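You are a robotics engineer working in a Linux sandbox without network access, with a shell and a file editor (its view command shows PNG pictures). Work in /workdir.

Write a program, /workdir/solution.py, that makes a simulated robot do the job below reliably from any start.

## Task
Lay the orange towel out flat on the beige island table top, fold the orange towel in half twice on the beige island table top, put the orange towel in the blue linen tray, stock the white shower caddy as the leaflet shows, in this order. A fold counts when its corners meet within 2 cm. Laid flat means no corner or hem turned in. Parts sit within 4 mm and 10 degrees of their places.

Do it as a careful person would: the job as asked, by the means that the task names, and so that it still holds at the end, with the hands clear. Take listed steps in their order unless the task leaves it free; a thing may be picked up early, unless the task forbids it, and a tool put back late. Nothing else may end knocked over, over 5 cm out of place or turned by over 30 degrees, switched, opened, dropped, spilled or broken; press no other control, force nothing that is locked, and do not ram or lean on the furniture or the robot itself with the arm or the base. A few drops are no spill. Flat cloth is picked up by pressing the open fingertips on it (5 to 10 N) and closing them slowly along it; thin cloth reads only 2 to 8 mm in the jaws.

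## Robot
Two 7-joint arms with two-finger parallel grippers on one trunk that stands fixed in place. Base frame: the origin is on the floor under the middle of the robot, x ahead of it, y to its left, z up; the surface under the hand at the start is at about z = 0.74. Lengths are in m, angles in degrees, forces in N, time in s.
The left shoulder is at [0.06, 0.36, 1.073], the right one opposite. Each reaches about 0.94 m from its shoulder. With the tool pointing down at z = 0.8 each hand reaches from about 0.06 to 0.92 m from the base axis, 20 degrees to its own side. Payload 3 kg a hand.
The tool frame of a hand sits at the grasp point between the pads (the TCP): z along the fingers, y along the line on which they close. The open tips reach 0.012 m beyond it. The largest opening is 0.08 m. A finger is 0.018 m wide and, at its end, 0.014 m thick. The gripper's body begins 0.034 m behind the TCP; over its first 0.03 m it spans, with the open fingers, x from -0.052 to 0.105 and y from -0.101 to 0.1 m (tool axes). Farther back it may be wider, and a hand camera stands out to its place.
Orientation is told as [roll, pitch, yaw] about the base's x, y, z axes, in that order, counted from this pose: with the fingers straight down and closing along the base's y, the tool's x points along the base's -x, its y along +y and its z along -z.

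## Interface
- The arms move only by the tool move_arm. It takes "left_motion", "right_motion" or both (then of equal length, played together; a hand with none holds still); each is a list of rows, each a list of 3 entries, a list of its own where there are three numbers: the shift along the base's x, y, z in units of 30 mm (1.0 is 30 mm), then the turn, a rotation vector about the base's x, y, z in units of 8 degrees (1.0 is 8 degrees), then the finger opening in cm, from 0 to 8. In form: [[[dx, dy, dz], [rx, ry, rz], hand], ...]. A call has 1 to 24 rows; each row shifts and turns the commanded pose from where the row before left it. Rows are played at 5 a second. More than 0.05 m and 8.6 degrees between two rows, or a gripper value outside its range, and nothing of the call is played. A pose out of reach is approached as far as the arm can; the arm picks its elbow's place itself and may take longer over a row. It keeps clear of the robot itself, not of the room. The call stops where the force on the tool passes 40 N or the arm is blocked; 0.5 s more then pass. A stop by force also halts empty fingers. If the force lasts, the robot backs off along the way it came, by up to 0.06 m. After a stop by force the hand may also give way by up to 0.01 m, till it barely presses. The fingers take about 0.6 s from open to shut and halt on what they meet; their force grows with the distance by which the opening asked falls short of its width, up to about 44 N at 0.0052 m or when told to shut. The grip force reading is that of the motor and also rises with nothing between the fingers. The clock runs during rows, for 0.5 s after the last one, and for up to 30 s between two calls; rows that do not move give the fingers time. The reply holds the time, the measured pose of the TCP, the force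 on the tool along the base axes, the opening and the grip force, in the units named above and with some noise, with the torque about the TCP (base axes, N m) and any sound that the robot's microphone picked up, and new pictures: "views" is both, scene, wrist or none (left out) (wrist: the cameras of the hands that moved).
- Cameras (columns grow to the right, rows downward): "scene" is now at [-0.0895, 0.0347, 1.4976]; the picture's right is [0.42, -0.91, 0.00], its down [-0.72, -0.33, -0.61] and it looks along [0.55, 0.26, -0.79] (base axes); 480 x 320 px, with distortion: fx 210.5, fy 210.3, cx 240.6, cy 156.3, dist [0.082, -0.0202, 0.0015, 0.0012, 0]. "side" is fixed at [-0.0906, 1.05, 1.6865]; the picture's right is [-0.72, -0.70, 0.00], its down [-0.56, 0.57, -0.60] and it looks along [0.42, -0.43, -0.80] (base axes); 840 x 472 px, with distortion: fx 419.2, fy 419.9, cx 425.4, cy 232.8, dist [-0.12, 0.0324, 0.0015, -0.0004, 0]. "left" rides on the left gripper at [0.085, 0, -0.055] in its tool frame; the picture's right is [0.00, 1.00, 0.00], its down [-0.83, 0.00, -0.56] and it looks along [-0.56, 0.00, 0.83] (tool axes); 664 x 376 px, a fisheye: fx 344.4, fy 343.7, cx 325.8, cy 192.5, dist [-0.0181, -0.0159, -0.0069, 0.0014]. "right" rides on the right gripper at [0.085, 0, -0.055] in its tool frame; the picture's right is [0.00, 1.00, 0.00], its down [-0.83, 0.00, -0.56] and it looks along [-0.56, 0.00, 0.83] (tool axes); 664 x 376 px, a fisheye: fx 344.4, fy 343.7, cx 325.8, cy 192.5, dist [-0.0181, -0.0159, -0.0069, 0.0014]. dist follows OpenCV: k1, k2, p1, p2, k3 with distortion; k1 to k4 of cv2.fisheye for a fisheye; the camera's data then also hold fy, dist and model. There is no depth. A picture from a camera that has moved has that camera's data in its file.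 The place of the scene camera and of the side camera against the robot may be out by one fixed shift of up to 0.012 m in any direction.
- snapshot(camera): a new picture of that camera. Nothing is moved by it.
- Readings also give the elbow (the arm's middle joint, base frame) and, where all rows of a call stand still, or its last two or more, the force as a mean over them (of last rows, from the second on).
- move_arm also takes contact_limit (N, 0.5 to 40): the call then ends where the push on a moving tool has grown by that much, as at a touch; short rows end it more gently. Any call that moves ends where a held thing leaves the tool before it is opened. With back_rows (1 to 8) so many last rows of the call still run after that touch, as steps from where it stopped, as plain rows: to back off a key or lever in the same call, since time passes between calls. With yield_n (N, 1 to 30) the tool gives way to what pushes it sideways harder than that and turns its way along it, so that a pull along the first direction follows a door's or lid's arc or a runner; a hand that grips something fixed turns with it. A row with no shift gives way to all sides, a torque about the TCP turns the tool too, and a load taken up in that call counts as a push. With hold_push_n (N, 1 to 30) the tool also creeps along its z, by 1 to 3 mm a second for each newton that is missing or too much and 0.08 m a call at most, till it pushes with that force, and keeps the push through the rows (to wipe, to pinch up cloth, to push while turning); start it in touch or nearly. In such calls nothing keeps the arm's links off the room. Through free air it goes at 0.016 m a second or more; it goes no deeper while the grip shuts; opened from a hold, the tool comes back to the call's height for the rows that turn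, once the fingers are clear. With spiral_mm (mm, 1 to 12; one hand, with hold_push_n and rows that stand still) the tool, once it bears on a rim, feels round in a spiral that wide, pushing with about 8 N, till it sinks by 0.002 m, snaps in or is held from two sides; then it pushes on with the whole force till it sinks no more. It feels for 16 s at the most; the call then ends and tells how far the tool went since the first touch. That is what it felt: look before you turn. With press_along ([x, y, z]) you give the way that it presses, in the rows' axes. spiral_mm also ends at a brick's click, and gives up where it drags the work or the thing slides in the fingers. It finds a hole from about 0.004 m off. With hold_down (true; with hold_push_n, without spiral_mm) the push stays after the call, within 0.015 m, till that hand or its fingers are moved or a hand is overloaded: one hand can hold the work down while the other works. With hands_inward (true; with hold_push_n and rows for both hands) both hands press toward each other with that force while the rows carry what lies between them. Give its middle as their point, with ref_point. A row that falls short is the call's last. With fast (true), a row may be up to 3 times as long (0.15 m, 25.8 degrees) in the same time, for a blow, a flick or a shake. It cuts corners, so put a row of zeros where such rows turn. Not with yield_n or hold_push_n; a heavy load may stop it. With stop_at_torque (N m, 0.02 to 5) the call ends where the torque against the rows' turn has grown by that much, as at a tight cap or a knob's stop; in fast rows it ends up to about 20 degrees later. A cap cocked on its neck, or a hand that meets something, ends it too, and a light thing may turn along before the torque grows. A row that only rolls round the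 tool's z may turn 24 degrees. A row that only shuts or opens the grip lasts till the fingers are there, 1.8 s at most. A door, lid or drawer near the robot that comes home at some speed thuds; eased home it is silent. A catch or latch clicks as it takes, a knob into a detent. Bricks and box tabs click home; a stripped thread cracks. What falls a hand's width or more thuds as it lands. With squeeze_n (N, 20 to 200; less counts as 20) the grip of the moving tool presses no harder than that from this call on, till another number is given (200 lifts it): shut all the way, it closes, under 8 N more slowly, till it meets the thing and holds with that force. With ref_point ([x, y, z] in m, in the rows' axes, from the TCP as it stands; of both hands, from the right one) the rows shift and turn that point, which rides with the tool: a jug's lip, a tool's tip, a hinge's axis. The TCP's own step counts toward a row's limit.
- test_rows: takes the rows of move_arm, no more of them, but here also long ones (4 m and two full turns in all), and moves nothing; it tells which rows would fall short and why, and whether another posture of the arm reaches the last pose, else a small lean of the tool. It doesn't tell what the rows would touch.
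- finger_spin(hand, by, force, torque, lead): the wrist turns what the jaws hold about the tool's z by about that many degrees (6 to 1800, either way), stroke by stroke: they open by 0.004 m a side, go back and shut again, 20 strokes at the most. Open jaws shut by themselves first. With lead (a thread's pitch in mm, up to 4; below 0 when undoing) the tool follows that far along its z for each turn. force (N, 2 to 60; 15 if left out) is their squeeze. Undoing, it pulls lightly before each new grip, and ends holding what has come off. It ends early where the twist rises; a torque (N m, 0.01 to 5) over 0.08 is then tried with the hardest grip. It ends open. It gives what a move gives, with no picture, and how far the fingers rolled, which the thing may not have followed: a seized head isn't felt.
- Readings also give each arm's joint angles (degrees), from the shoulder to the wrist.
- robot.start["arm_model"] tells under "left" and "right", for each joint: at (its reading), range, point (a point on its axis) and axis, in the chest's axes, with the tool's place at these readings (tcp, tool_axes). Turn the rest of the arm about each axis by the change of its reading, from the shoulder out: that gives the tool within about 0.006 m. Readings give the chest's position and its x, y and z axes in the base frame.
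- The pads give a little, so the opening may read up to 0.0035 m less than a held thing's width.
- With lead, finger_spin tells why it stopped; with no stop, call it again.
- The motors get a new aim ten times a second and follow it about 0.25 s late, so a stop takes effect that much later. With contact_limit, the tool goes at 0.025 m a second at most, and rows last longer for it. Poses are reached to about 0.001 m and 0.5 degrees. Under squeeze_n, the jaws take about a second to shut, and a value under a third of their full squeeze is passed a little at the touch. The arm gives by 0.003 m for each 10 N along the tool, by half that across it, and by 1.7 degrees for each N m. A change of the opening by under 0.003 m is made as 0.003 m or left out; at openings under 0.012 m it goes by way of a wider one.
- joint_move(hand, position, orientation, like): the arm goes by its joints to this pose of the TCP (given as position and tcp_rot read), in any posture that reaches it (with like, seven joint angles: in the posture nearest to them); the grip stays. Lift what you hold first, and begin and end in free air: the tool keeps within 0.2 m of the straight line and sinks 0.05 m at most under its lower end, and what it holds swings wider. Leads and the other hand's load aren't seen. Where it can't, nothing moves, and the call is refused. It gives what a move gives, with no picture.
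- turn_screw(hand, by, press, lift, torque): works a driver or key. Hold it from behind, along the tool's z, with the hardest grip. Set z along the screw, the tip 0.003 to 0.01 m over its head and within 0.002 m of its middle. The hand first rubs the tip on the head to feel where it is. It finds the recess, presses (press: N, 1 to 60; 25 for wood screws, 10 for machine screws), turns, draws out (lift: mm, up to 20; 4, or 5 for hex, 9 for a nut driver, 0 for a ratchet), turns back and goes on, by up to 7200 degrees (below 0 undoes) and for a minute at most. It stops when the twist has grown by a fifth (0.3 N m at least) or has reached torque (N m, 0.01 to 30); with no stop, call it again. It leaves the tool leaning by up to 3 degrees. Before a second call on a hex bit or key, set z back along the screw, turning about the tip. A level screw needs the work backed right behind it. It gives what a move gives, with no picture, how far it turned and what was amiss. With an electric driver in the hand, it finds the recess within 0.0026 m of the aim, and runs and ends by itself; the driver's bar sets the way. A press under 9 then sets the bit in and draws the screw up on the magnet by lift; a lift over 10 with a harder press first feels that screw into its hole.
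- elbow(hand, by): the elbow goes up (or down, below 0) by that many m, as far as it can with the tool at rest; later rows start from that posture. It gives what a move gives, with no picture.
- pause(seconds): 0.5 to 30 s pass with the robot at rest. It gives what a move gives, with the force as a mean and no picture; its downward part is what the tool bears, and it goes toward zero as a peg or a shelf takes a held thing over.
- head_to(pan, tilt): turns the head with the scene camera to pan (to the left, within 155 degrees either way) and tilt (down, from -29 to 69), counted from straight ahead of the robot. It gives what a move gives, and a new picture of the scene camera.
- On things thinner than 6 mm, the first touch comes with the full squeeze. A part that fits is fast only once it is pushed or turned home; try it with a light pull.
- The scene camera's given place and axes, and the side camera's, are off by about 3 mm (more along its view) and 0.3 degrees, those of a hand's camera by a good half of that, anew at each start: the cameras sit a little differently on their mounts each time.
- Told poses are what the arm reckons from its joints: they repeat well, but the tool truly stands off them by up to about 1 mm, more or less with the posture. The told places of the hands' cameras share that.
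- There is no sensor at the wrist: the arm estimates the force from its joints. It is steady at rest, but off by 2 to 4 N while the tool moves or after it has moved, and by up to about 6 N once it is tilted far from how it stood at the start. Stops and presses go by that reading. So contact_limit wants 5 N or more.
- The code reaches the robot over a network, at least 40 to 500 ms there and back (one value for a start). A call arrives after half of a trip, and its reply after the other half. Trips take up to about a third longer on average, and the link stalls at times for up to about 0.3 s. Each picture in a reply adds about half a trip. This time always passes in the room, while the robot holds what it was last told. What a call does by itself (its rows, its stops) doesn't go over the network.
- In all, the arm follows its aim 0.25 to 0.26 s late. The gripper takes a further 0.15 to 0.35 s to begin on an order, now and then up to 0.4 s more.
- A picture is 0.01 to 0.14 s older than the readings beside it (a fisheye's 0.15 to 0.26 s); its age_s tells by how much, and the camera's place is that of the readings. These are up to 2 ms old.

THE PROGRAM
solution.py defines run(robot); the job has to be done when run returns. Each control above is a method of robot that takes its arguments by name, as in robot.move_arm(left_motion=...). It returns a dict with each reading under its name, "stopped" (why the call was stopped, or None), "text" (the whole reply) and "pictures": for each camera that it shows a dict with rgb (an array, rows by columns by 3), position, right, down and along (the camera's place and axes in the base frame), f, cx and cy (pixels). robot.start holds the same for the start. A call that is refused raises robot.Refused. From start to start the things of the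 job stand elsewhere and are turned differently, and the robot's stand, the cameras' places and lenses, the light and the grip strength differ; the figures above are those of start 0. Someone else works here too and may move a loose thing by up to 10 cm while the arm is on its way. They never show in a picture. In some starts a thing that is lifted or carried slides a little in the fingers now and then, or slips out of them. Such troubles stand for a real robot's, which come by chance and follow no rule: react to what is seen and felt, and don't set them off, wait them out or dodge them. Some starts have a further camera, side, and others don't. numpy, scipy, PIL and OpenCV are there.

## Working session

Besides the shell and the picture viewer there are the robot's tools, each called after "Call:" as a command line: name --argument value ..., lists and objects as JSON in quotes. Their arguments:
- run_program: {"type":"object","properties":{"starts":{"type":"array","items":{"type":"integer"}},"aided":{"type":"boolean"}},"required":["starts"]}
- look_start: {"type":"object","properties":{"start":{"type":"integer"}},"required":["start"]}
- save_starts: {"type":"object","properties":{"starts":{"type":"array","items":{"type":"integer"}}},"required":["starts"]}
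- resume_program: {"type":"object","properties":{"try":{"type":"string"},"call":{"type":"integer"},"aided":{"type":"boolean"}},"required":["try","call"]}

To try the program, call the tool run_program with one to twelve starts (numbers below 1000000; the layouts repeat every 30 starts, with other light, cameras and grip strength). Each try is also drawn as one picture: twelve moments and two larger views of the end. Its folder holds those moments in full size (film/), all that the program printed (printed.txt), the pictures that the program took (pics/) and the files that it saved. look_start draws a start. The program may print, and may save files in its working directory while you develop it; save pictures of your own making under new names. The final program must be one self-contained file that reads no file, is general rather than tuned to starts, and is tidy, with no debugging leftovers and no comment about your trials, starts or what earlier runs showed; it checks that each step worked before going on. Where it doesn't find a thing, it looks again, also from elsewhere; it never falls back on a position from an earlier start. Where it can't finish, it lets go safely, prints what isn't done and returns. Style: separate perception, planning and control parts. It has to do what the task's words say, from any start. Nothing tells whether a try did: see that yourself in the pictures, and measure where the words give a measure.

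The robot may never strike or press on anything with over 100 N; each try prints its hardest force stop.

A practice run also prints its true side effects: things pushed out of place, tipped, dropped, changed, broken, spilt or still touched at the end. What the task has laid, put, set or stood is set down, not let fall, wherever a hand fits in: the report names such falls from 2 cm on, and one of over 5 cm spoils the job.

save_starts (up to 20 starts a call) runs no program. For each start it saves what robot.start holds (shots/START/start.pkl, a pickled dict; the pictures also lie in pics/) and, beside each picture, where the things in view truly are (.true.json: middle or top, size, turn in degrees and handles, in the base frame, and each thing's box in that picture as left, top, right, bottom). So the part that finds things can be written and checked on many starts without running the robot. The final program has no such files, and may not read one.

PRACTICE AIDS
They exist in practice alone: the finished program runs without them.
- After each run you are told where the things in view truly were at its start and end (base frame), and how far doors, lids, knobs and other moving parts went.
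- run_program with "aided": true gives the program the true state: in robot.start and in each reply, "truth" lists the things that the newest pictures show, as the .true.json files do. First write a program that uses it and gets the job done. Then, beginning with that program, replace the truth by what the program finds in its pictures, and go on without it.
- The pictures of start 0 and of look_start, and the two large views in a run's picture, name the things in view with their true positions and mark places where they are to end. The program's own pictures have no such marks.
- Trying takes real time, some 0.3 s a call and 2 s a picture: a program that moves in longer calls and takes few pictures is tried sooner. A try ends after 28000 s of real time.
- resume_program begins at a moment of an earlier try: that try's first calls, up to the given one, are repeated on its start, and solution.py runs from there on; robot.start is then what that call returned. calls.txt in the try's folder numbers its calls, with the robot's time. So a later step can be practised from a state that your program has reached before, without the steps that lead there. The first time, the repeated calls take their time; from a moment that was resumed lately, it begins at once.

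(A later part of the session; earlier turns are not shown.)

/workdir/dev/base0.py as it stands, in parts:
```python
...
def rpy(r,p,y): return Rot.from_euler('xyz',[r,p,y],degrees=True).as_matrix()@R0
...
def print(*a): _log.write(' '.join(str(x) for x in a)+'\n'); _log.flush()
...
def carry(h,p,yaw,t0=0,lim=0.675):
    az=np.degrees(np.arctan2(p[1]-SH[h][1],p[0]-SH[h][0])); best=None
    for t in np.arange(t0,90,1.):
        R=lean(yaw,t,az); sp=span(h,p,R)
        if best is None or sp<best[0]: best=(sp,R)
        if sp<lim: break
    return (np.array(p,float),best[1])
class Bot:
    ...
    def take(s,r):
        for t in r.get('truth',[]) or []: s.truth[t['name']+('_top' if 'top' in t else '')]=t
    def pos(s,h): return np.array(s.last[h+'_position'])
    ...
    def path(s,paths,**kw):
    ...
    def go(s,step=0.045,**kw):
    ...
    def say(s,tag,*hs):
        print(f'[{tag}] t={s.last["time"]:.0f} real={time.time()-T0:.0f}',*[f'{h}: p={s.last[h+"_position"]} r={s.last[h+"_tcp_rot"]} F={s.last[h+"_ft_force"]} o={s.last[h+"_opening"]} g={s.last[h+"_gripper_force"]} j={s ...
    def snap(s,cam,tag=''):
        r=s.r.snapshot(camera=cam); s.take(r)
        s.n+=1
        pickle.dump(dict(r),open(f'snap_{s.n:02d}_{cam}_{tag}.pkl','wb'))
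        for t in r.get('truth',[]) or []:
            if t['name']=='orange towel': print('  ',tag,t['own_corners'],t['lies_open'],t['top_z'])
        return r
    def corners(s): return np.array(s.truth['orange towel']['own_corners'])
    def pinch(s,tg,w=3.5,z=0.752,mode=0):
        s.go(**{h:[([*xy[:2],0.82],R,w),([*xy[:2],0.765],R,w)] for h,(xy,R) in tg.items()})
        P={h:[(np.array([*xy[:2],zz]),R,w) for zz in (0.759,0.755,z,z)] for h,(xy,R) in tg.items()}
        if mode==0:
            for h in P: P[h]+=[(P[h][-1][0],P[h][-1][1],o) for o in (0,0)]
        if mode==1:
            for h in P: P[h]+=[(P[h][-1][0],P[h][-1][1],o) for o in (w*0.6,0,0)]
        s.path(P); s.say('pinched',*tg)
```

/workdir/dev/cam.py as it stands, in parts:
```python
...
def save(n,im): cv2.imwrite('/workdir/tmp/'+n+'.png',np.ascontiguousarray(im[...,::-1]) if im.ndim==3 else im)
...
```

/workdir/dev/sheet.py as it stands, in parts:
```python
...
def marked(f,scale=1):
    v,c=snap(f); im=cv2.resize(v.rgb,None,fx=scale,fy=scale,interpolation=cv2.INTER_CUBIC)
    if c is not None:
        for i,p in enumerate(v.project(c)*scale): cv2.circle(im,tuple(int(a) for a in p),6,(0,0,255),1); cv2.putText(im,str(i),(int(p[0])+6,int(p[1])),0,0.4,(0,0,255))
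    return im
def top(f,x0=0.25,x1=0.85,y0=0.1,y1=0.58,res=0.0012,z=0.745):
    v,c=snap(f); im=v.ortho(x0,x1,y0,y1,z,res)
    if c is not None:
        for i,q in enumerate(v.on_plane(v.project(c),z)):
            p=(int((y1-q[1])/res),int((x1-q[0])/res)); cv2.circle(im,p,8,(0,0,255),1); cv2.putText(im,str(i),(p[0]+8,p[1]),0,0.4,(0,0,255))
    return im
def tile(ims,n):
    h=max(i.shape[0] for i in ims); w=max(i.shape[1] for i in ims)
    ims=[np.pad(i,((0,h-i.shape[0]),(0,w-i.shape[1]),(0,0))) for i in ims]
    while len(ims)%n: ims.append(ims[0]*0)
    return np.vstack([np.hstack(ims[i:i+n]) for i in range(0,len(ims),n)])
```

```bash
cd /workdir; cut -c1-330 runs/005_start*/log.txt;  python3 - <<'E'
import sys; sys.path.insert(0,'/workdir/dev')
from sheet import *
for s in (0,1):
    fs=sorted(glob.glob(f'runs/005_start{s}/snap*'))
    ims=[cv2.resize(marked(f),(560,316)) for f in fs if 'scene' not in f]
    save('ab'[s],tile(ims,3))
E
```

```text
[pinched] t=10 real=19 left: p=[0.6278, 0.2706, 0.7561] r=[0.2, -0.2, 45.0] F=[0.5, 0.5, 8.4] o=0.0066 g=5.4 j=[0.6, 36.6, 7.5, 119.2, -11.4, 24.8, 62.0]
[hang] t=14 real=30 left: p=[0.4483, 0.2004, 1.3257] r=[-8.0, -18.2, 1.4] F=[1.3, -0.5, -1.1] o=0.0037 g=44.2 j=[-1.1, -36.1, 15.3, 119.9, 12.6, 75.7, 12.1] right: p=[0.42, -0.051, 0.9792] r=[-0.3, -24.9, 70.1] F=[1.6, 0.6, 0.0] o=0.0801 g=0.2 j=[52.3, -10.7, -11.1, 152.6, 31.5, 18.4, -57.4]
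   hang [[0.38, 0.179, 1.055], [0.454, 0.189, 1.304], [0.418, 0.239, 0.904], [0.505, 0.16, 0.783]] 0.12 1.33
len 0.5427000000000001
   tail [[0.392, 0.363, 0.851], [0.454, 0.411, 1.09], [0.462, 0.423, 0.743], [0.508, 0.169, 0.758]] 0.23 1.114
[-0.2401802   0.97072832]
[pinched] t=25 real=68 right: p=[0.5027, 0.1932, 0.756] r=[-0.4, -0.4, 103.9] F=[0.0, -1.3, 5.8] o=0.0 g=27.1 j=[50.8, 53.3, 0.7, 85.2, -0.8, 40.8, -52.1]
[taut] t=32 real=90 left: p=[0.4803, 0.5606, 1.0793] r=[6.9, -6.9, -20.6] F=[0.4, -0.9, -1.5] o=0.0037 g=44.0 j=[-12.3, -19.8, -12.7, 140.7, -5.6, 49.0, -41.4] right: p=[0.4801, -0.0007, 1.0806] r=[-3.1, -9.5, 60.1] F=[0.2, -0.1, -0.1] o=0.0 g=26.8 j=[51.6, -4.5, -11.0, 125.2, -0.8, 49.2, -18.7]
   taut [[0.376, 0.528, 0.826], [0.479, 0.554, 1.056], [0.49, 0.469, 0.743], [0.454, 0.244, 0.761]] 0.3 1.079
   taut [[0.376, 0.528, 0.826], [0.479, 0.554, 1.056], [0.49, 0.469, 0.743], [0.454, 0.244, 0.761]] 0.3 1.079
dist 0.5573015410632685
   flaps [[0.414, 0.519, 0.773], [0.418, 0.552, 0.847], [0.512, 0.48, 0.743], [0.45, 0.263, 0.76]] 0.34 0.87
   flaps [[0.402, 0.514, 0.743], [0.363, 0.47, 0.746], [0.512, 0.48, 0.743], [0.449, 0.263, 0.76]] 0.35 0.8
3 2
stopped stopped in row 5 (left hand): the force on the tool passed its limit at 40 N (the readings are from after the stop); the commanded pose is now the measured one
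short left 0.015 [0.4911 0.4858 0.7667] [-11.2, 23.1, -3.9, 145.3, 3.4, 10.9, -29.3]
[pinched] t=48 real=146 left: p=[0.4911, 0.4858, 0.7667] r=[1.2, -0.4, -11.1] F=[0.6, -0.6, 8.4] o=0.0255 g=1.7 j=[-11.2, 23.1, -3.9, 145.3, 3.4, 10.9, -29.3]
[taut] t=55 real=178 left: p=[0.5192, 0.4504, 1.2195] r=[4.1, -19.7, -0.9] F=[0.7, -0.9, -0.8] o=0.0086 g=6.9 j=[3.3, -29.3, -11.8, 131.5, -8.1, 57.3, -5.1] right: p=[0.52, 0.1296, 1.2207] r=[-4.3, -19.5, 60.7] F=[1.4, 1.3, -1.4] o=0.0 g=26.7 j=[53.6, 8.1, -7.5, 92.5, 1.9, 59.5, -14.3]
   taut2 [[0.527, 0.392, 1.065], [0.432, 0.432, 1.13], [0.599, 0.446, 0.919], [0.533, 0.453, 0.916]] 0.12 1.222
   taut2 [[0.528, 0.393, 1.066], [0.432, 0.433, 1.13], [0.602, 0.443, 0.919], [0.535, 0.445, 0.916]] 0.12 1.222
dist 0.3168032418788813
stopped stopped in row 3 (left hand): the force on the tool passed its limit at 41 N (the readings are from after the stop); the commanded pose is now the measured one
short left 0.022 [0.3281 0.4599 0.7781] [-23.7, 10.2, 10.9, 173.2, 25.8, -5.8, -58.8]
[laid] t=64 real=219 left: p=[0.3281, 0.4599, 0.7781] r=[1.6, -1.4, -20.1] F=[0.4, -0.1, 5.4] o=0.0081 g=5.4 j=[-23.7, 10.2, 10.9, 173.2, 25.8, -5.8, -58.8] right: p=[0.3238, 0.1411, 0.7591] r=[-0.4, -0.1, 45.0] F=[-0.1, 1.2, -0.2] o=0.0 g=27.4 j=[69.2, 35.2, -6.2, 121.3, 7.8, 23.9, 12.0]
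   laid [[0.416, 0.386, 0.743], [0.277, 0.499, 0.713], [0.622, 0.398, 0.761], [0.59, 0.439, 0.748]] 0.26 0.791
   laid [[0.413, 0.395, 0.743], [0.281, 0.512, 0.707], [0.62, 0.395, 0.761], [0.59, 0.438, 0.748]] 0.26 0.804
[end] t=71 real=248 left: p=[0.5196, 0.2987, 1.1003] r=[0.0, 25.4, 0.1] F=[0.8, 2.0, 0.6] o=0.0801 g=0.1 j=[84.1, 49.1, -100.8, 107.9, 36.5, 108.8, -27.8]
[pinched] t=6 real=13 left: p=[0.628, 0.2713, 0.7558] r=[-0.4, -0.3, 44.7] F=[-0.4, 0.9, 7.5] o=0.0039 g=41.9 j=[11.3, 36.3, -2.1, 119.7, 3.1, 23.6, 51.4]
[hang] t=10 real=25 left: p=[0.4489, 0.2011, 1.3254] r=[-7.6, -17.9, 1.4] F=[-0.1, -0.6, -1.3] o=0.0037 g=42.4 j=[16.0, -34.2, 4.2, 119.8, 3.2, 74.8, 19.7] right: p=[0.4202, -0.05, 0.9796] r=[-0.2, -24.9, 70.1] F=[1.0, -1.3, 1.2] o=0.08 g=0.1 j=[52.3, -10.7, -11.1, 152.4, 31.6, 18.6, -57.5]
   hang [[0.412, 0.161, 1.057], [0.456, 0.19, 1.303], [0.408, 0.212, 0.902], [0.507, 0.159, 0.783]] 0.11 1.33
len 0.5423999999999999
   tail [[0.386, 0.358, 0.853], [0.454, 0.41, 1.09], [0.449, 0.393, 0.743], [0.54, 0.194, 0.754]] 0.23 1.114
[-0.39454575  0.9188763 ]
[pinched] t=25 real=62 right: p=[0.5315, 0.2171, 0.7554] r=[-0.1, 0.0, 113.3] F=[0.4, -1.1, 7.7] o=0.0 g=1.7 j=[49.4, 60.5, 1.9, 71.3, -2.3, 48.1, -61.5]
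[taut] t=31 real=81 left: p=[0.4799, 0.56, 1.0799] r=[7.1, -7.1, -20.5] F=[-0.4, -0.6, -1.5] o=0.0037 g=41.5 j=[4.5, -22.3, -28.6, 140.7, -14.2, 49.7, -34.9] right: p=[0.4803, 0.0002, 1.08] r=[-3.3, -9.4, 60.3] F=[1.6, 0.5, 0.8] o=0.0 g=0.0 j=[52.1, -4.3, -11.3, 125.0, -1.1, 49.2, -18.6]
   taut [[0.373, 0.598, 0.827], [0.481, 0.553, 1.056], [0.468, 0.436, 0.743], [0.464, 0.231, 0.755]] 0.29 1.08
   taut [[0.346, 0.568, 0.833], [0.481, 0.552, 1.056], [0.468, 0.436, 0.743], [0.464, 0.231, 0.755]] 0.29 1.079
dist 0.5558001518399224
   flaps [[0.542, 0.522, 0.753], [0.419, 0.549, 0.854], [0.484, 0.45, 0.743], [0.445, 0.261, 0.755]] 0.35 0.87
   flaps [[0.542, 0.522, 0.753], [0.365, 0.495, 0.785], [0.484, 0.45, 0.743], [0.445, 0.261, 0.755]] 0.36 0.803
3 2
short left 0.008 [0.4627 0.4567 0.7589] [1.7, 22.7, -9.6, 150.1, 24.7, 7.1, -42.5]
[pinched] t=50 real=139 left: p=[0.4627, 0.4567, 0.7589] r=[1.0, -0.7, -10.9] F=[-1.5, 3.4, 19.5] o=0.0034 g=14.5 j=[1.7, 22.7, -9.6, 150.1, 24.7, 7.1, -42.5]
short left 0.008 [0.5173 0.399  1.2126] [24.5, -33.1, -24.0, 132.8, -16.9, 59.1, 7.7]
[taut] t=56 real=166 left: p=[0.52, 0.4478, 1.2198] r=[3.9, -19.5, -0.6] F=[-0.6, -0.7, -0.9] o=0.0029 g=12.5 j=[23.3, -32.6, -27.5, 130.6, -19.8, 60.0, 4.4] right: p=[0.5204, 0.1295, 1.2206] r=[-5.0, -19.4, 60.6] F=[0.8, 0.6, 2.4] o=0.0 g=0.1 j=[60.3, 8.3, -14.6, 92.5, 2.3, 59.4, -14.4]
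   taut2 [[0.557, 0.475, 1.041], [0.482, 0.448, 0.858], [0.55, 0.372, 0.901], [0.525, 0.382, 1.033]] 0.13 1.223
   taut2 [[0.561, 0.478, 1.042], [0.491, 0.453, 0.857], [0.557, 0.376, 0.899], [0.523, 0.385, 1.032]] 0.13 1.223
dist 0.314301256673611
stopped stopped in row 3 (left hand): the force on the tool passed its limit at 40 N (the readings are from after the stop); the commanded pose is now the measured one
short left 0.064 [0.3774 0.4596 0.7859] [17.5, 12.5, -23.0, 163.1, 46.8, 6.6, -71.6]
short right 0.06 [0.3741 0.1433 0.7831] [69.4, 35.2, -10.8, 116.6, 13.1, 28.6, 4.2]
[laid] t=64 real=200 left: p=[0.3774, 0.4596, 0.7859] r=[0.4, -0.8, -20.0] F=[-0.2, 1.0, 0.5] o=0.0029 g=12.2 j=[17.5, 12.5, -23.0, 163.1, 46.8, 6.6, -71.6] right: p=[0.3741, 0.1433, 0.7831] r=[0.2, -0.6, 44.8] F=[0.2, -1.5, 1.3] o=0.0 g=0.1 j=[69.4, 35.2, -10.8, 116.6, 13.1, 28.6, 4.2]
   laid [[0.57, 0.48, 0.763], [0.619, 0.453, 0.744], [0.621, 0.368, 0.743], [0.47, 0.432, 0.743]] 0.27 0.79
   laid [[0.572, 0.48, 0.764], [0.619, 0.453, 0.744], [0.621, 0.368, 0.743], [0.47, 0.432, 0.743]] 0.27 0.789
[end] t=69 real=213 left: p=[0.5214, 0.2995, 1.0992] r=[0.2, 25.3, 0.0] F=[0.1, 0.7, 0.8] o=0.0798 g=0.0 j=[39.1, 0.8, -32.9, 110.9, 2.9, 93.7, 5.5]
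```

View /workdir/tmp/a.png

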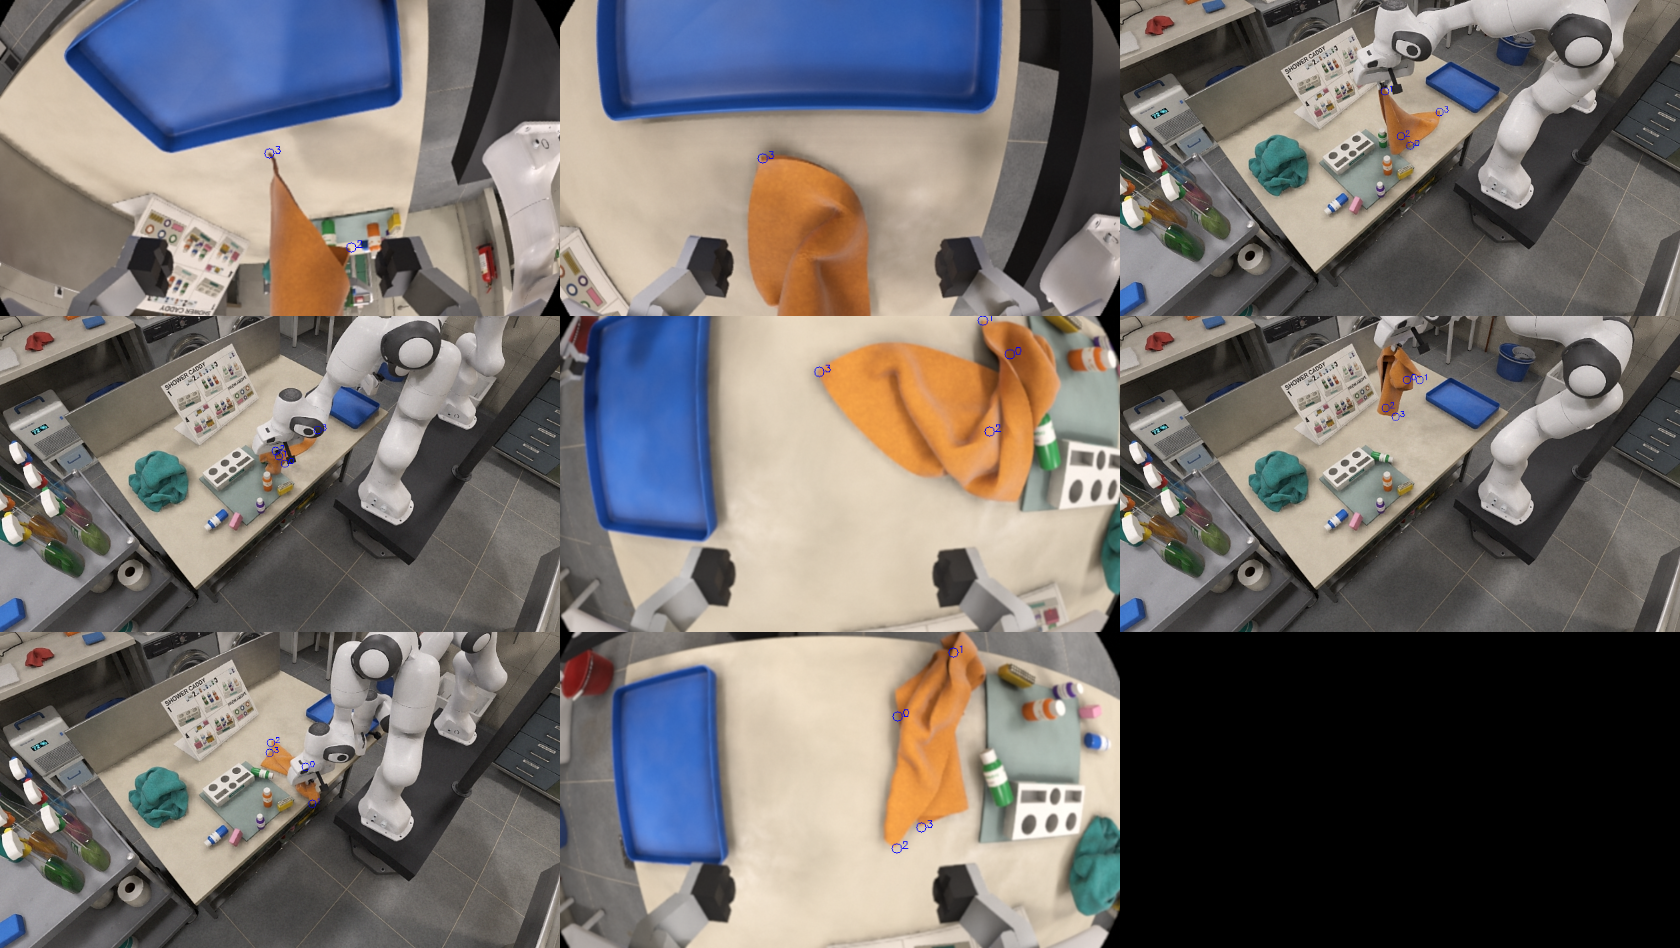

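```bash
cd /workdir; head -14 runs/005_start0/calls.txt; cat > dev/e4.py <<'E'
def still(s,h,os,**kw):
    s.open[h]=os[-1]
    s.last=s.r.move_arm(**{h+'_motion':[[[0,0,0],[0,0,0],float(o)] for o in os]},**kw); s.take(s.last)
def run(robot):
    b=Bot(robot); H='right'
    b.snap('right','tail')
    k=3
    for name,w,ins,seq in [('a',5.5,0.035,[3.5,1.5,0]),('b',5.5,0.025,[3.5,1.5,0]),('c',3.5,0.025,[2.5,1.5,0]),('d',7,0.025,[3.5,0]),('e',5.5,0.035,[0])]:
        c=b.corners(); d=np.array(b.truth['orange towel']['centre'][:2])-c[k][:2]; d/=np.linalg.norm(d)
        xy=c[k][:2]+ins*d; R=rpy(0,0,np.degrees(np.arctan2(d[1],d[0])))
        b.go(right=[([*xy,0.81],R,w),([*xy,0.759],R,w)])
        still(b,H,[w]*4,hold_push_n=8); b.say(name+' pressed',H); b.snap(H,name+'0')
        still(b,H,seq,hold_push_n=8); b.say(name+' closed',H); b.snap(H,name+'1')
        b.go(right=([*xy,0.80],R)); b.say(name+' up',H); b.snap(H,name+'2')
        b.go(right=[([*(xy-0.01*d),0.765],R),([*(xy-0.01*d),0.765],R,4),([*(xy-0.01*d),0.84],R,6)]); b.snap(H,name+'3')
E
cat dev/base0.py dev/e4.py > solution.py
```

```text
1 2.7 s move_arm
2 9.5 s move_arm
3 13.5 s move_arm
4 13.7 s snapshot
5 17.1 s move_arm
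6 19.1 s move_arm
7 19.4 s snapshot
8 21.5 s move_arm
9 24.7 s move_arm
10 28.2 s move_arm
11 32.2 s move_arm
12 32.6 s snapshot
13 33.0 s snapshot
14 37.2 s move_arm
```

Call:
resume_program --try "runs/005_start0" --call 6 --aided true

```text
start 0: the program ran to its end; ended at 93 s after 46 calls; force stops 0; side effects: sc towel is still touched; picture: runs/006_start0/film.png
truly, at the start (base frame, m): orange towel middle [0.525, 0.354, 0.763], its own corners [[0.516, 0.32, 0.742], [0.643, 0.255, 0.752], [0.636, 0.3, 0.773], [0.398, 0.368, 0.743]], 24% lying open; beige island table top top [0.674, 0.485, 0.74], turned -90.0 degrees; blue linen tray top [0.49, 0.015, 0.744], turned -90.0 degrees; green shampoo bottle middle [0.498, 0.566, 0.797], turned -45.0 degrees; blue shower gel bottle middle [0.416, 0.884, 0.757], turned -179.0 degrees; orange lotion bottle middle [0.384, 0.648, 0.797], turned -7.0 degrees; purple deodorant bottle middle [0.331, 0.735, 0.787], turned 111.0 degrees; pink soap bar middle [0.354, 0.837, 0.769], turned -70.0 degrees; yellow nail brush middle [0.326, 0.61, 0.773], turned -104.0 degrees; blue linen tray middle [0.49, 0.015, 0.757], turned -90.0 degrees; shower stock board middle [0.475, 0.685, 0.745], turned -90.0 degrees; white shower caddy middle [0.561, 0.7, 0.767], turned -90.0 degrees
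truly, at the end (base frame, m): orange towel middle [0.46, 0.358, 0.858], its own corners [[0.392, 0.36, 0.852], [0.454, 0.411, 1.09], [0.512, 0.416, 0.743], [0.483, 0.142, 0.743]], 26% lying open; beige island table top top [0.674, 0.485, 0.74], turned -90.0 degrees; blue linen tray top [0.49, 0.015, 0.744], turned -90.0 degrees; green shampoo bottle middle [0.498, 0.566, 0.797], turned -45.0 degrees; blue shower gel bottle middle [0.416, 0.884, 0.757], turned -179.0 degrees; orange lotion bottle middle [0.384, 0.648, 0.797], turned -7.0 degrees; purple deodorant bottle middle [0.331, 0.735, 0.787], turned 111.0 degrees; pink soap bar middle [0.354, 0.837, 0.769], turned -70.0 degrees; yellow nail brush middle [0.326, 0.61, 0.773], turned -104.0 degrees; blue linen tray middle [0.49, 0.015, 0.757], turned -90.0 degrees
```

```bash
cd /workdir; ls runs; cut -c1-150 runs/006*/log.txt | grep -v '^  ';  python3 - <<'E'
import sys; sys.path.insert(0,'/workdir/dev')
from sheet import *
fs=sorted(glob.glob(f'runs/006*/snap*'))[1:]
save('a',tile([marked(f)[100:,110:550][::-1,::-1] for f in fs],4))
E
```

```text
003_start0
004_start0
004_start1
004_start6
004_start9
005_start0
005_start1
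006_start0
[a pressed] t=23 real=84 right: p=[0.5002, 0.2038, 0.7557] r=[-0.2, -0.3, 103.9] F=[-0.2, -1.3, 6.5] o=0.055 g=0.2 j=[51.3, 54.7, 0.8, 82.7, -0.9, 42.
[a closed] t=31 real=123 right: p=[0.5007, 0.2051, 0.756] r=[-0.5, -0.4, 104.0] F=[1.1, -0.5, 8.0] o=0.0053 g=7.7 j=[51.4, 54.7, 0.8, 82.7, -1.1, 42.0
short right 0.006 [0.4984 0.201  0.7944] [51.0, 49.8, 1.3, 85.1, -1.2, 45.4, -51.4]
[a up] t=33 real=133 right: p=[0.4984, 0.201, 0.7944] r=[0.3, 0.1, 104.0] F=[0.0, 0.8, -0.6] o=0.0051 g=6.0 j=[51.0, 49.8, 1.3, 85.1, -1.2, 45.4, -51.
[b pressed] t=39 real=161 right: p=[0.4974, 0.1794, 0.7548] r=[0.3, -0.1, 101.4] F=[0.4, 1.3, 6.8] o=0.055 g=0.3 j=[50.4, 51.5, 0.6, 88.8, -0.4, 39.9,
[b closed] t=44 real=182 right: p=[0.4968, 0.18, 0.7551] r=[-0.2, -0.3, 101.5] F=[-1.0, 0.3, 8.1] o=0.0042 g=43.9 j=[50.5, 51.3, 0.6, 89.4, -0.5, 39.0
[b up] t=46 real=192 right: p=[0.4971, 0.1775, 0.7963] r=[0.2, 0.3, 101.5] F=[0.0, 0.9, 1.0] o=0.0042 g=44.6 j=[50.2, 46.4, 0.8, 91.1, -1.0, 42.9, -50
[c pressed] t=52 real=219 right: p=[0.4941, 0.1763, 0.7554] r=[-0.1, -0.1, 99.9] F=[0.2, -0.5, 9.7] o=0.0352 g=0.6 j=[50.6, 50.7, 0.5, 90.5, -0.6, 38.
[c closed] t=60 real=253 right: p=[0.4951, 0.1764, 0.7555] r=[0.0, -0.4, 99.9] F=[0.5, 1.3, 9.1] o=0.0 g=33.9 j=[50.2, 50.7, 0.8, 90.5, -0.4, 38.6, -4
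stopped stopped in row 1 (right hand): the held thing left the tool; the commanded pose is now the measured one
short right 0.006 [0.4923 0.1734 0.7947] [50.3, 45.5, 0.8, 93.0, -1.0, 41.6, -48.3]
[c up] t=61 real=263 right: p=[0.4923, 0.1734, 0.7947] r=[0.1, 0.2, 99.9] F=[0.1, -1.4, -0.7] o=0.0 g=33.9 j=[50.3, 45.5, 0.8, 93.0, -1.0, 41.6, -48.3
[d pressed] t=67 real=284 right: p=[0.4925, 0.1773, 0.7544] r=[0.2, -0.5, 99.5] F=[0.4, -0.3, 6.8] o=0.0702 g=0.4 j=[49.1, 50.7, 2.3, 90.6, -2.0, 38.5
[d closed] t=77 real=321 right: p=[0.4922, 0.178, 0.7546] r=[-0.2, -0.7, 99.5] F=[-2.4, -0.4, 7.8] o=0.004 g=44.0 j=[49.2, 50.6, 2.2, 90.9, -2.2, 37.8
short right 0.006 [0.4912 0.1751 0.794 ] [49.3, 45.9, 2.2, 92.4, -2.7, 42.4, -46.5]
[d up] t=79 real=332 right: p=[0.4912, 0.1751, 0.794] r=[0.3, 0.6, 99.3] F=[1.9, 0.5, -2.0] o=0.004 g=43.6 j=[49.3, 45.9, 2.2, 92.4, -2.7, 42.4, -46.5
[e pressed] t=85 real=352 right: p=[0.4894, 0.1857, 0.755] r=[0.0, -0.3, 98.5] F=[-1.0, 0.2, 8.5] o=0.055 g=0.1 j=[48.8, 51.4, 3.4, 89.2, -3.8, 39.3, 
[e closed] t=88 real=365 right: p=[0.4899, 0.1863, 0.7551] r=[-0.3, -0.1, 98.7] F=[-2.0, 0.8, 8.5] o=0.004 g=43.8 j=[49.1, 51.5, 3.2, 89.1, -4.1, 39.3
short right 0.005 [0.487  0.1826 0.7954] [48.5, 46.2, 3.8, 91.8, -3.9, 42.3, -44.2]
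[e up] t=90 real=374 right: p=[0.487, 0.1826, 0.7954] r=[0.2, 0.0, 98.2] F=[0.6, 0.2, 0.6] o=0.004 g=44.2 j=[48.5, 46.2, 3.8, 91.8, -3.9, 42.3, -44.2]
```

View /workdir/tmp/a.png

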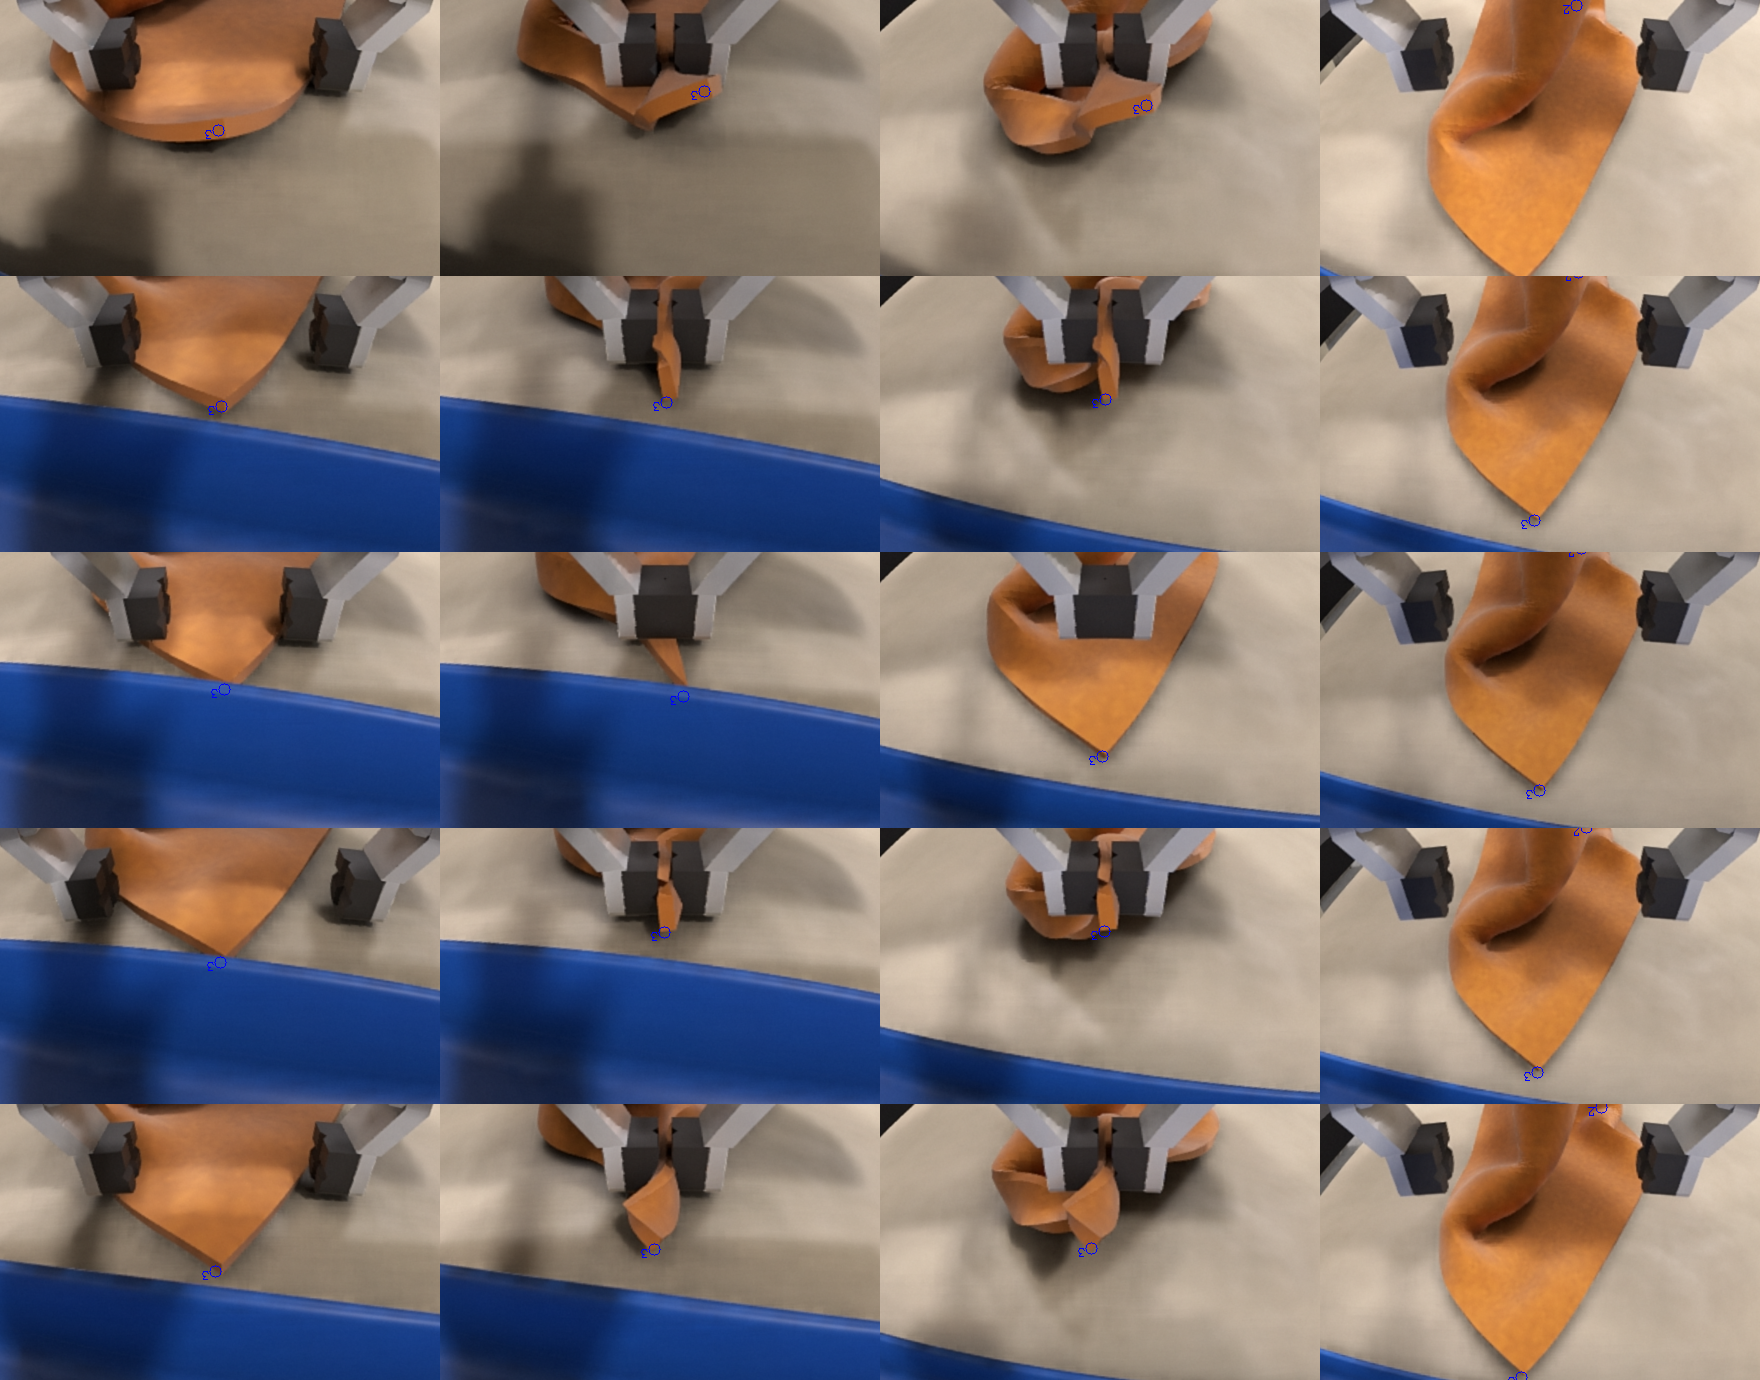

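```bash
cd /workdir; python3 - <<'E'
s=open('dev/base0.py').read()
s=s[:s.index("    def pinch(")]
s+='''    def still(s,hs,os,**kw):
        for h in hs: s.open[h]=os[-1]
        s.last=s.r.move_arm(**{h+'_motion':[[[0,0,0],[0,0,0],float(o)] for o in os] for h in hs},**kw); s.take(s.last)
    def pinch(s,tg,w=6,z=0.758,f=8):
        s.go(**{h:[([*xy[:2],0.83],R,w),([*xy[:2],z+0.012],R,w),([*xy[:2],z],R,w)] for h,(xy,R) in tg.items()})
        s.still(list(tg),[w,w,w,0,0],hold_push_n=f); s.say('pinched',*tg)
        if min(s.last[h+'_opening'] for h in tg)<0.001: raise SystemExit('missed')
def unit(v): v=np.array(v,float); return v/np.linalg.norm(v)
def ang(d): return np.degrees(np.arctan2(d[1],d[0]))
L,Rr='left','right'
'''
open('dev/base0.py','w').write(s)
E
cat > dev/e5.py <<'E'
def run(robot):
    b=Bot(robot); b.open[L]=0
    b.snap('right','tail'); k=3
    c=b.corners(); d=unit(np.array(b.truth['orange towel']['centre'][:2])-c[k][:2])
    b.pinch({Rr:(c[k][:2]+0.028*d,rpy(0,0,ang(d)))})
    b.go(left=[carry(L,[0.45,0.42,1.14],0,10),carry(L,[0.42,0.48,1.18],-20,10)],right=[carry(Rr,[0.48,0.18,0.9],90),carry(Rr,[0.42,0.04,1.03],80,10)])
    b.go(left=carry(L,[0.42,0.54,1.2],-20,10),right=carry(Rr,[0.42,0.0,1.02],80,10),contact_limit=5)
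    b.say('taut',L,Rr); b.snap('side','taut')
    dist=np.linalg.norm(b.pos(L)-b.pos(Rr))-0.004; print('dist',dist)
    g=np.radians(20)
    def two(x,z,y=0.03): return carry(L,[x,y+dist*np.cos(g),z+dist*np.sin(g)],-20,10),carry(Rr,[x,y,z],80,0)
    P=[two(0.37,0.99),two(0.39,0.94),two(0.54,0.82)]
    b.go(left=[p[0] for p in P],right=[p[1] for p in P],step=0.025)
    b.snap('side','flaps')
    b.go(left=[carry(L,[0.64,0.45,0.88],-20),([0.66,0.42,0.82],rpy(0,0,-20)),([0.66,0.42,0.82],rpy(0,0,-20),6),([0.64,0.42,0.92],rpy(0,0,-20),8),([0.45,0.28,0.95],rpy(0,15,0))])
    b.snap('left','flaps')
    c=b.corners(); k2=k^1; print(k,k2)
    d=unit([1,0])
    b.pinch({L:(c[k2][:2]+0.028*d,rpy(0,0,ang(d)))})
    b.go(left=[carry(L,[0.45,0.27,0.9],0),carry(L,[0.52,0.42,1.22],-30,20)],right=[carry(Rr,[0.52,0.05,0.92],70,10),carry(Rr,[0.52,0.19,1.22],55,20)])
    b.go(left=carry(L,[0.52,0.47,1.22],-30,20),right=carry(Rr,[0.52,0.15,1.22],55,20),contact_limit=5)
    b.say('taut',L,Rr); b.snap('side','taut2')
    dist=np.linalg.norm(b.pos(L)-b.pos(Rr))-0.004; print('dist',dist)
    def two(x,z,t=0,y=0.31): return carry(L,[x,y+dist/2,z],-45,t,0.70),carry(Rr,[x,y-dist/2,z],45,t,0.70)
    P=[two(0.55,1.21,60)]
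    b.go(left=[p[0] for p in P],right=[p[1] for p in P],step=0.045)
    P=[two(0.76,1.20,60),two(0.70,1.11,50),two(0.55,0.95,30),two(0.39,0.79,0),two(0.335,0.76,0)]
    b.go(left=[p[0] for p in P],right=[p[1] for p in P],step=0.048)
    b.say('laid',L,Rr); b.snap('side','laid')
    b.still([L,Rr],[4])
    P=[[(b.pos(h)+[0,0,0.1],None,4)] for h in (L,Rr)]
    b.go(left=P[0]+[([0.52,0.30,1.1],rpy(0,25,0),8)],right=P[1]+[([0.4,-0.05,1.0],rpy(0,0,45),8)])
    b.snap('left','laid')
    b.say('end',L)
E
cat dev/base0.py dev/e5.py > solution.py
cat > dev/show.py <<'E'
import sys; sys.path.insert(0,'/workdir/dev')
from sheet import *
d=sorted(glob.glob('/workdir/runs/*'))[-1] if len(sys.argv)<2 else glob.glob('/workdir/runs/'+sys.argv[1])[0]
print(d); W=int(sys.argv[2]) if len(sys.argv)>2 else 170
for l in open(d+'/log.txt'):
    if ' right: ' in l and 'left: ' in l:
        a,b=l.split(' right: '); print(a[:W]); print('      right:',b[:W-25].rstrip())
    else: print(l[:W].rstrip())
ims=[]
for f in sorted(glob.glob(d+'/snap*')):
    if f.endswith('T.pkl'): ims.append(top(f,0.25,0.80,-0.11,0.58,0.00125)); continue
    im=marked(f)
    if 'side' in f: im=im[20:340,200:700]
    elif 'scene' not in f: im=im[::-1,::-1]
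    ims.append(cv2.resize(im,(552,int(552*im.shape[0]/im.shape[1])),interpolation=cv2.INTER_AREA))
save('a',tile(ims,3))
E
```

```text
(no output)
```

Call:
resume_program --try "runs/005_start0" --call 6 --aided true

```text
start 0: the program ran to its end; ended at 66 s after 21 calls; force stops 0; side effects: none; picture: runs/007_start0/film.png
truly, at the start (base frame, m): orange towel middle [0.525, 0.354, 0.763], its own corners [[0.516, 0.32, 0.742], [0.643, 0.255, 0.752], [0.636, 0.3, 0.773], [0.398, 0.368, 0.743]], 24% lying open; beige island table top top [0.674, 0.485, 0.74], turned -90.0 degrees; blue linen tray top [0.49, 0.015, 0.744], turned -90.0 degrees; green shampoo bottle middle [0.498, 0.566, 0.797], turned -45.0 degrees; blue shower gel bottle middle [0.416, 0.884, 0.757], turned -179.0 degrees; orange lotion bottle middle [0.384, 0.648, 0.797], turned -7.0 degrees; purple deodorant bottle middle [0.331, 0.735, 0.787], turned 111.0 degrees; pink soap bar middle [0.354, 0.837, 0.769], turned -70.0 degrees; yellow nail brush middle [0.326, 0.61, 0.773], turned -104.0 degrees; blue linen tray middle [0.49, 0.015, 0.757], turned -90.0 degrees; shower stock board middle [0.475, 0.685, 0.745], turned -90.0 degrees; white shower caddy middle [0.561, 0.7, 0.767], turned -90.0 degrees
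truly, at the end (base frame, m): orange towel middle [0.41, 0.401, 0.754], its own corners [[0.468, 0.415, 0.743], [0.607, 0.527, 0.747], [0.308, 0.43, 0.743], [0.287, 0.211, 0.745]], 39% lying open; beige island table top top [0.674, 0.485, 0.74], turned -90.0 degrees; blue linen tray top [0.49, 0.015, 0.744], turned -90.0 degrees; green shampoo bottle middle [0.498, 0.566, 0.797], turned -45.0 degrees; blue shower gel bottle middle [0.416, 0.884, 0.757], turned -179.0 degrees; orange lotion bottle middle [0.384, 0.648, 0.797], turned -7.0 degrees; purple deodorant bottle middle [0.331, 0.735, 0.787], turned 111.0 degrees; pink soap bar middle [0.354, 0.837, 0.769], turned -70.0 degrees; yellow nail brush middle [0.326, 0.61, 0.773], turned -104.0 degrees; blue linen tray middle [0.49, 0.015, 0.757], turned -90.0 degrees; shower stock board middle [0.475, 0.685, 0.745], turned -90.0 degrees; white shower caddy middle [0.561, 0.7, 0.767], turned -90.0 degrees
```

```bash
cd /workdir; python3 dev/show.py
```

```text
/workdir/runs/007_start0
   tail [[0.392, 0.363, 0.851], [0.454, 0.411, 1.09], [0.462, 0.423, 0.743], [0.508, 0.169, 0.758]] 0.23 1.114
[pinched] t=26 real=37 right: p=[0.5016, 0.197, 0.7553] r=[-0.2, -0.5, 104.0] F=[0.1, -2.0, 8.8] o=0.0042 g=44.1 j=[50.8, 53.9, 0.9, 84.3, -0.7, 41.4, -52.2]
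short right 0.005 [0.4199 0.0393 1.025 ] [50.9, -2.9, -2.8, 132.0, -0.4, 41.4, -32.0]
stopped stopped in row 2 (left hand): the force on the tool changed by as much as was asked; the commanded pose now lies on the row's line, as far along as the tool got
short left 0.011 [0.4196 0.53   1.1955] [-10.9, -36.5, -11.2, 136.7, -7.9, 69.5, -38.6]
short right 0.007 [0.419  0.0069 1.0221] [49.4, -6.9, -3.8, 137.5, -0.7, 38.9, -33.5]
[taut] t=32 real=61 left: p=[0.4196, 0.53, 1.1955] r=[7.0, -6.9, -20.6] F=[0.7, -3.2, -2.2] o=0.0037 g=43.5 j=[-10.9, -36.5, -11.2, 136.7, -7.9, 69.5, -38.6]
      right: p=[0.419, 0.0069, 1.0221] r=[-5.9, -8.7, 80.1] F=[0.4, 4.1, 1.6] o=0.004 g=43.5 j=[49.4, -6.9, -3.8, 137.5, -0.7, 38.9, -33.5]
   taut [[0.382, 0.426, 0.952], [0.419, 0.521, 1.175], [0.477, 0.223, 0.886], [0.424, -0.02, 1.016]] 0.25 1.196
dist 0.5470912174948899
   flaps [[0.481, 0.444, 0.762], [0.539, 0.535, 0.985], [0.494, 0.253, 0.743], [0.545, 0.003, 0.817]] 0.25 1.007
   flaps [[0.478, 0.418, 0.743], [0.693, 0.483, 0.748], [0.491, 0.23, 0.743], [0.545, 0.002, 0.816]] 0.39 0.822
3 2
[pinched] t=47 real=121 left: p=[0.5208, 0.2283, 0.7627] r=[-0.3, -0.3, -0.1] F=[1.3, -3.7, 8.0] o=0.011 g=39.4 j=[15.5, 26.2, 0.4, 139.2, 0.3, 14.2, 15.5]
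stopped stopped in row 1 (right hand): the force on the tool changed by as much as was asked; the commanded pose now lies on the row's line, as far along as the tool got
short left 0.053 [0.5197 0.4168 1.2153] [9.7, -30.1, -13.8, 132.3, -9.5, 57.7, -29.4]
short right 0.044 [0.5182 0.1944 1.2195] [51.3, 17.6, -1.1, 79.4, 0.7, 62.9, -5.3]
[taut] t=52 real=144 left: p=[0.5197, 0.4168, 1.2153] r=[11.9, -15.6, -31.2] F=[0.3, -9.0, 0.2] o=0.0106 g=38.0 j=[9.7, -30.1, -13.8, 132.3, -9.5, 57.7, -29.4]
      right: p=[0.5182, 0.1944, 1.2195] r=[-1.6, -20.0, 55.7] F=[0.1, 8.2, 0.5] o=0.004 g=43.6 j=[51.3, 17.6, -1.1, 79.4, 0.7, 62.9, -5.3]
   taut2 [[0.506, 0.394, 1.027], [0.539, 0.487, 0.922], [0.502, 0.436, 1.189], [0.512, 0.17, 1.207]] 0.16 1.228
dist 0.21844471223205106
[laid] t=59 real=168 left: p=[0.338, 0.4207, 0.7636] r=[0.6, -0.3, -44.9] F=[2.2, -8.9, 13.1] o=0.0097 g=34.0 j=[-16.4, 14.1, 10.4, 171.9, 22.7, -7.0, -73.8]
      right: p=[0.3369, 0.2009, 0.7629] r=[0.0, -0.9, 45.0] F=[0.2, 9.2, 1.4] o=0.004 g=44.3 j=[64.7, 40.9, -0.9, 108.7, 0.8, 29.6, 18.4]
   laid [[0.466, 0.416, 0.743], [0.606, 0.527, 0.747], [0.312, 0.436, 0.743], [0.324, 0.176, 0.76]] 0.34 0.794
short left 0.376 [0.3354 0.4227 0.7969] [29.0, 4.2, -31.8, 173.8, 30.4, 3.2, -78.3]
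short right 0.308 [0.3373 0.1979 0.8277] [64.7, 32.6, -1.1, 111.0, 0.4, 36.1, 18.8]
   laid [[0.468, 0.415, 0.743], [0.607, 0.527, 0.747], [0.308, 0.43, 0.743], [0.287, 0.211, 0.745]] 0.39 0.793
[end] t=65 real=182 left: p=[0.3354, 0.4227, 0.7969] r=[0.3, 0.5, -45.1] F=[0.4, 0.5, 0.2] o=0.0396 g=0.0 j=[29.0, 4.2, -31.8, 173.8, 30.4, 3.2, -78.3]
```

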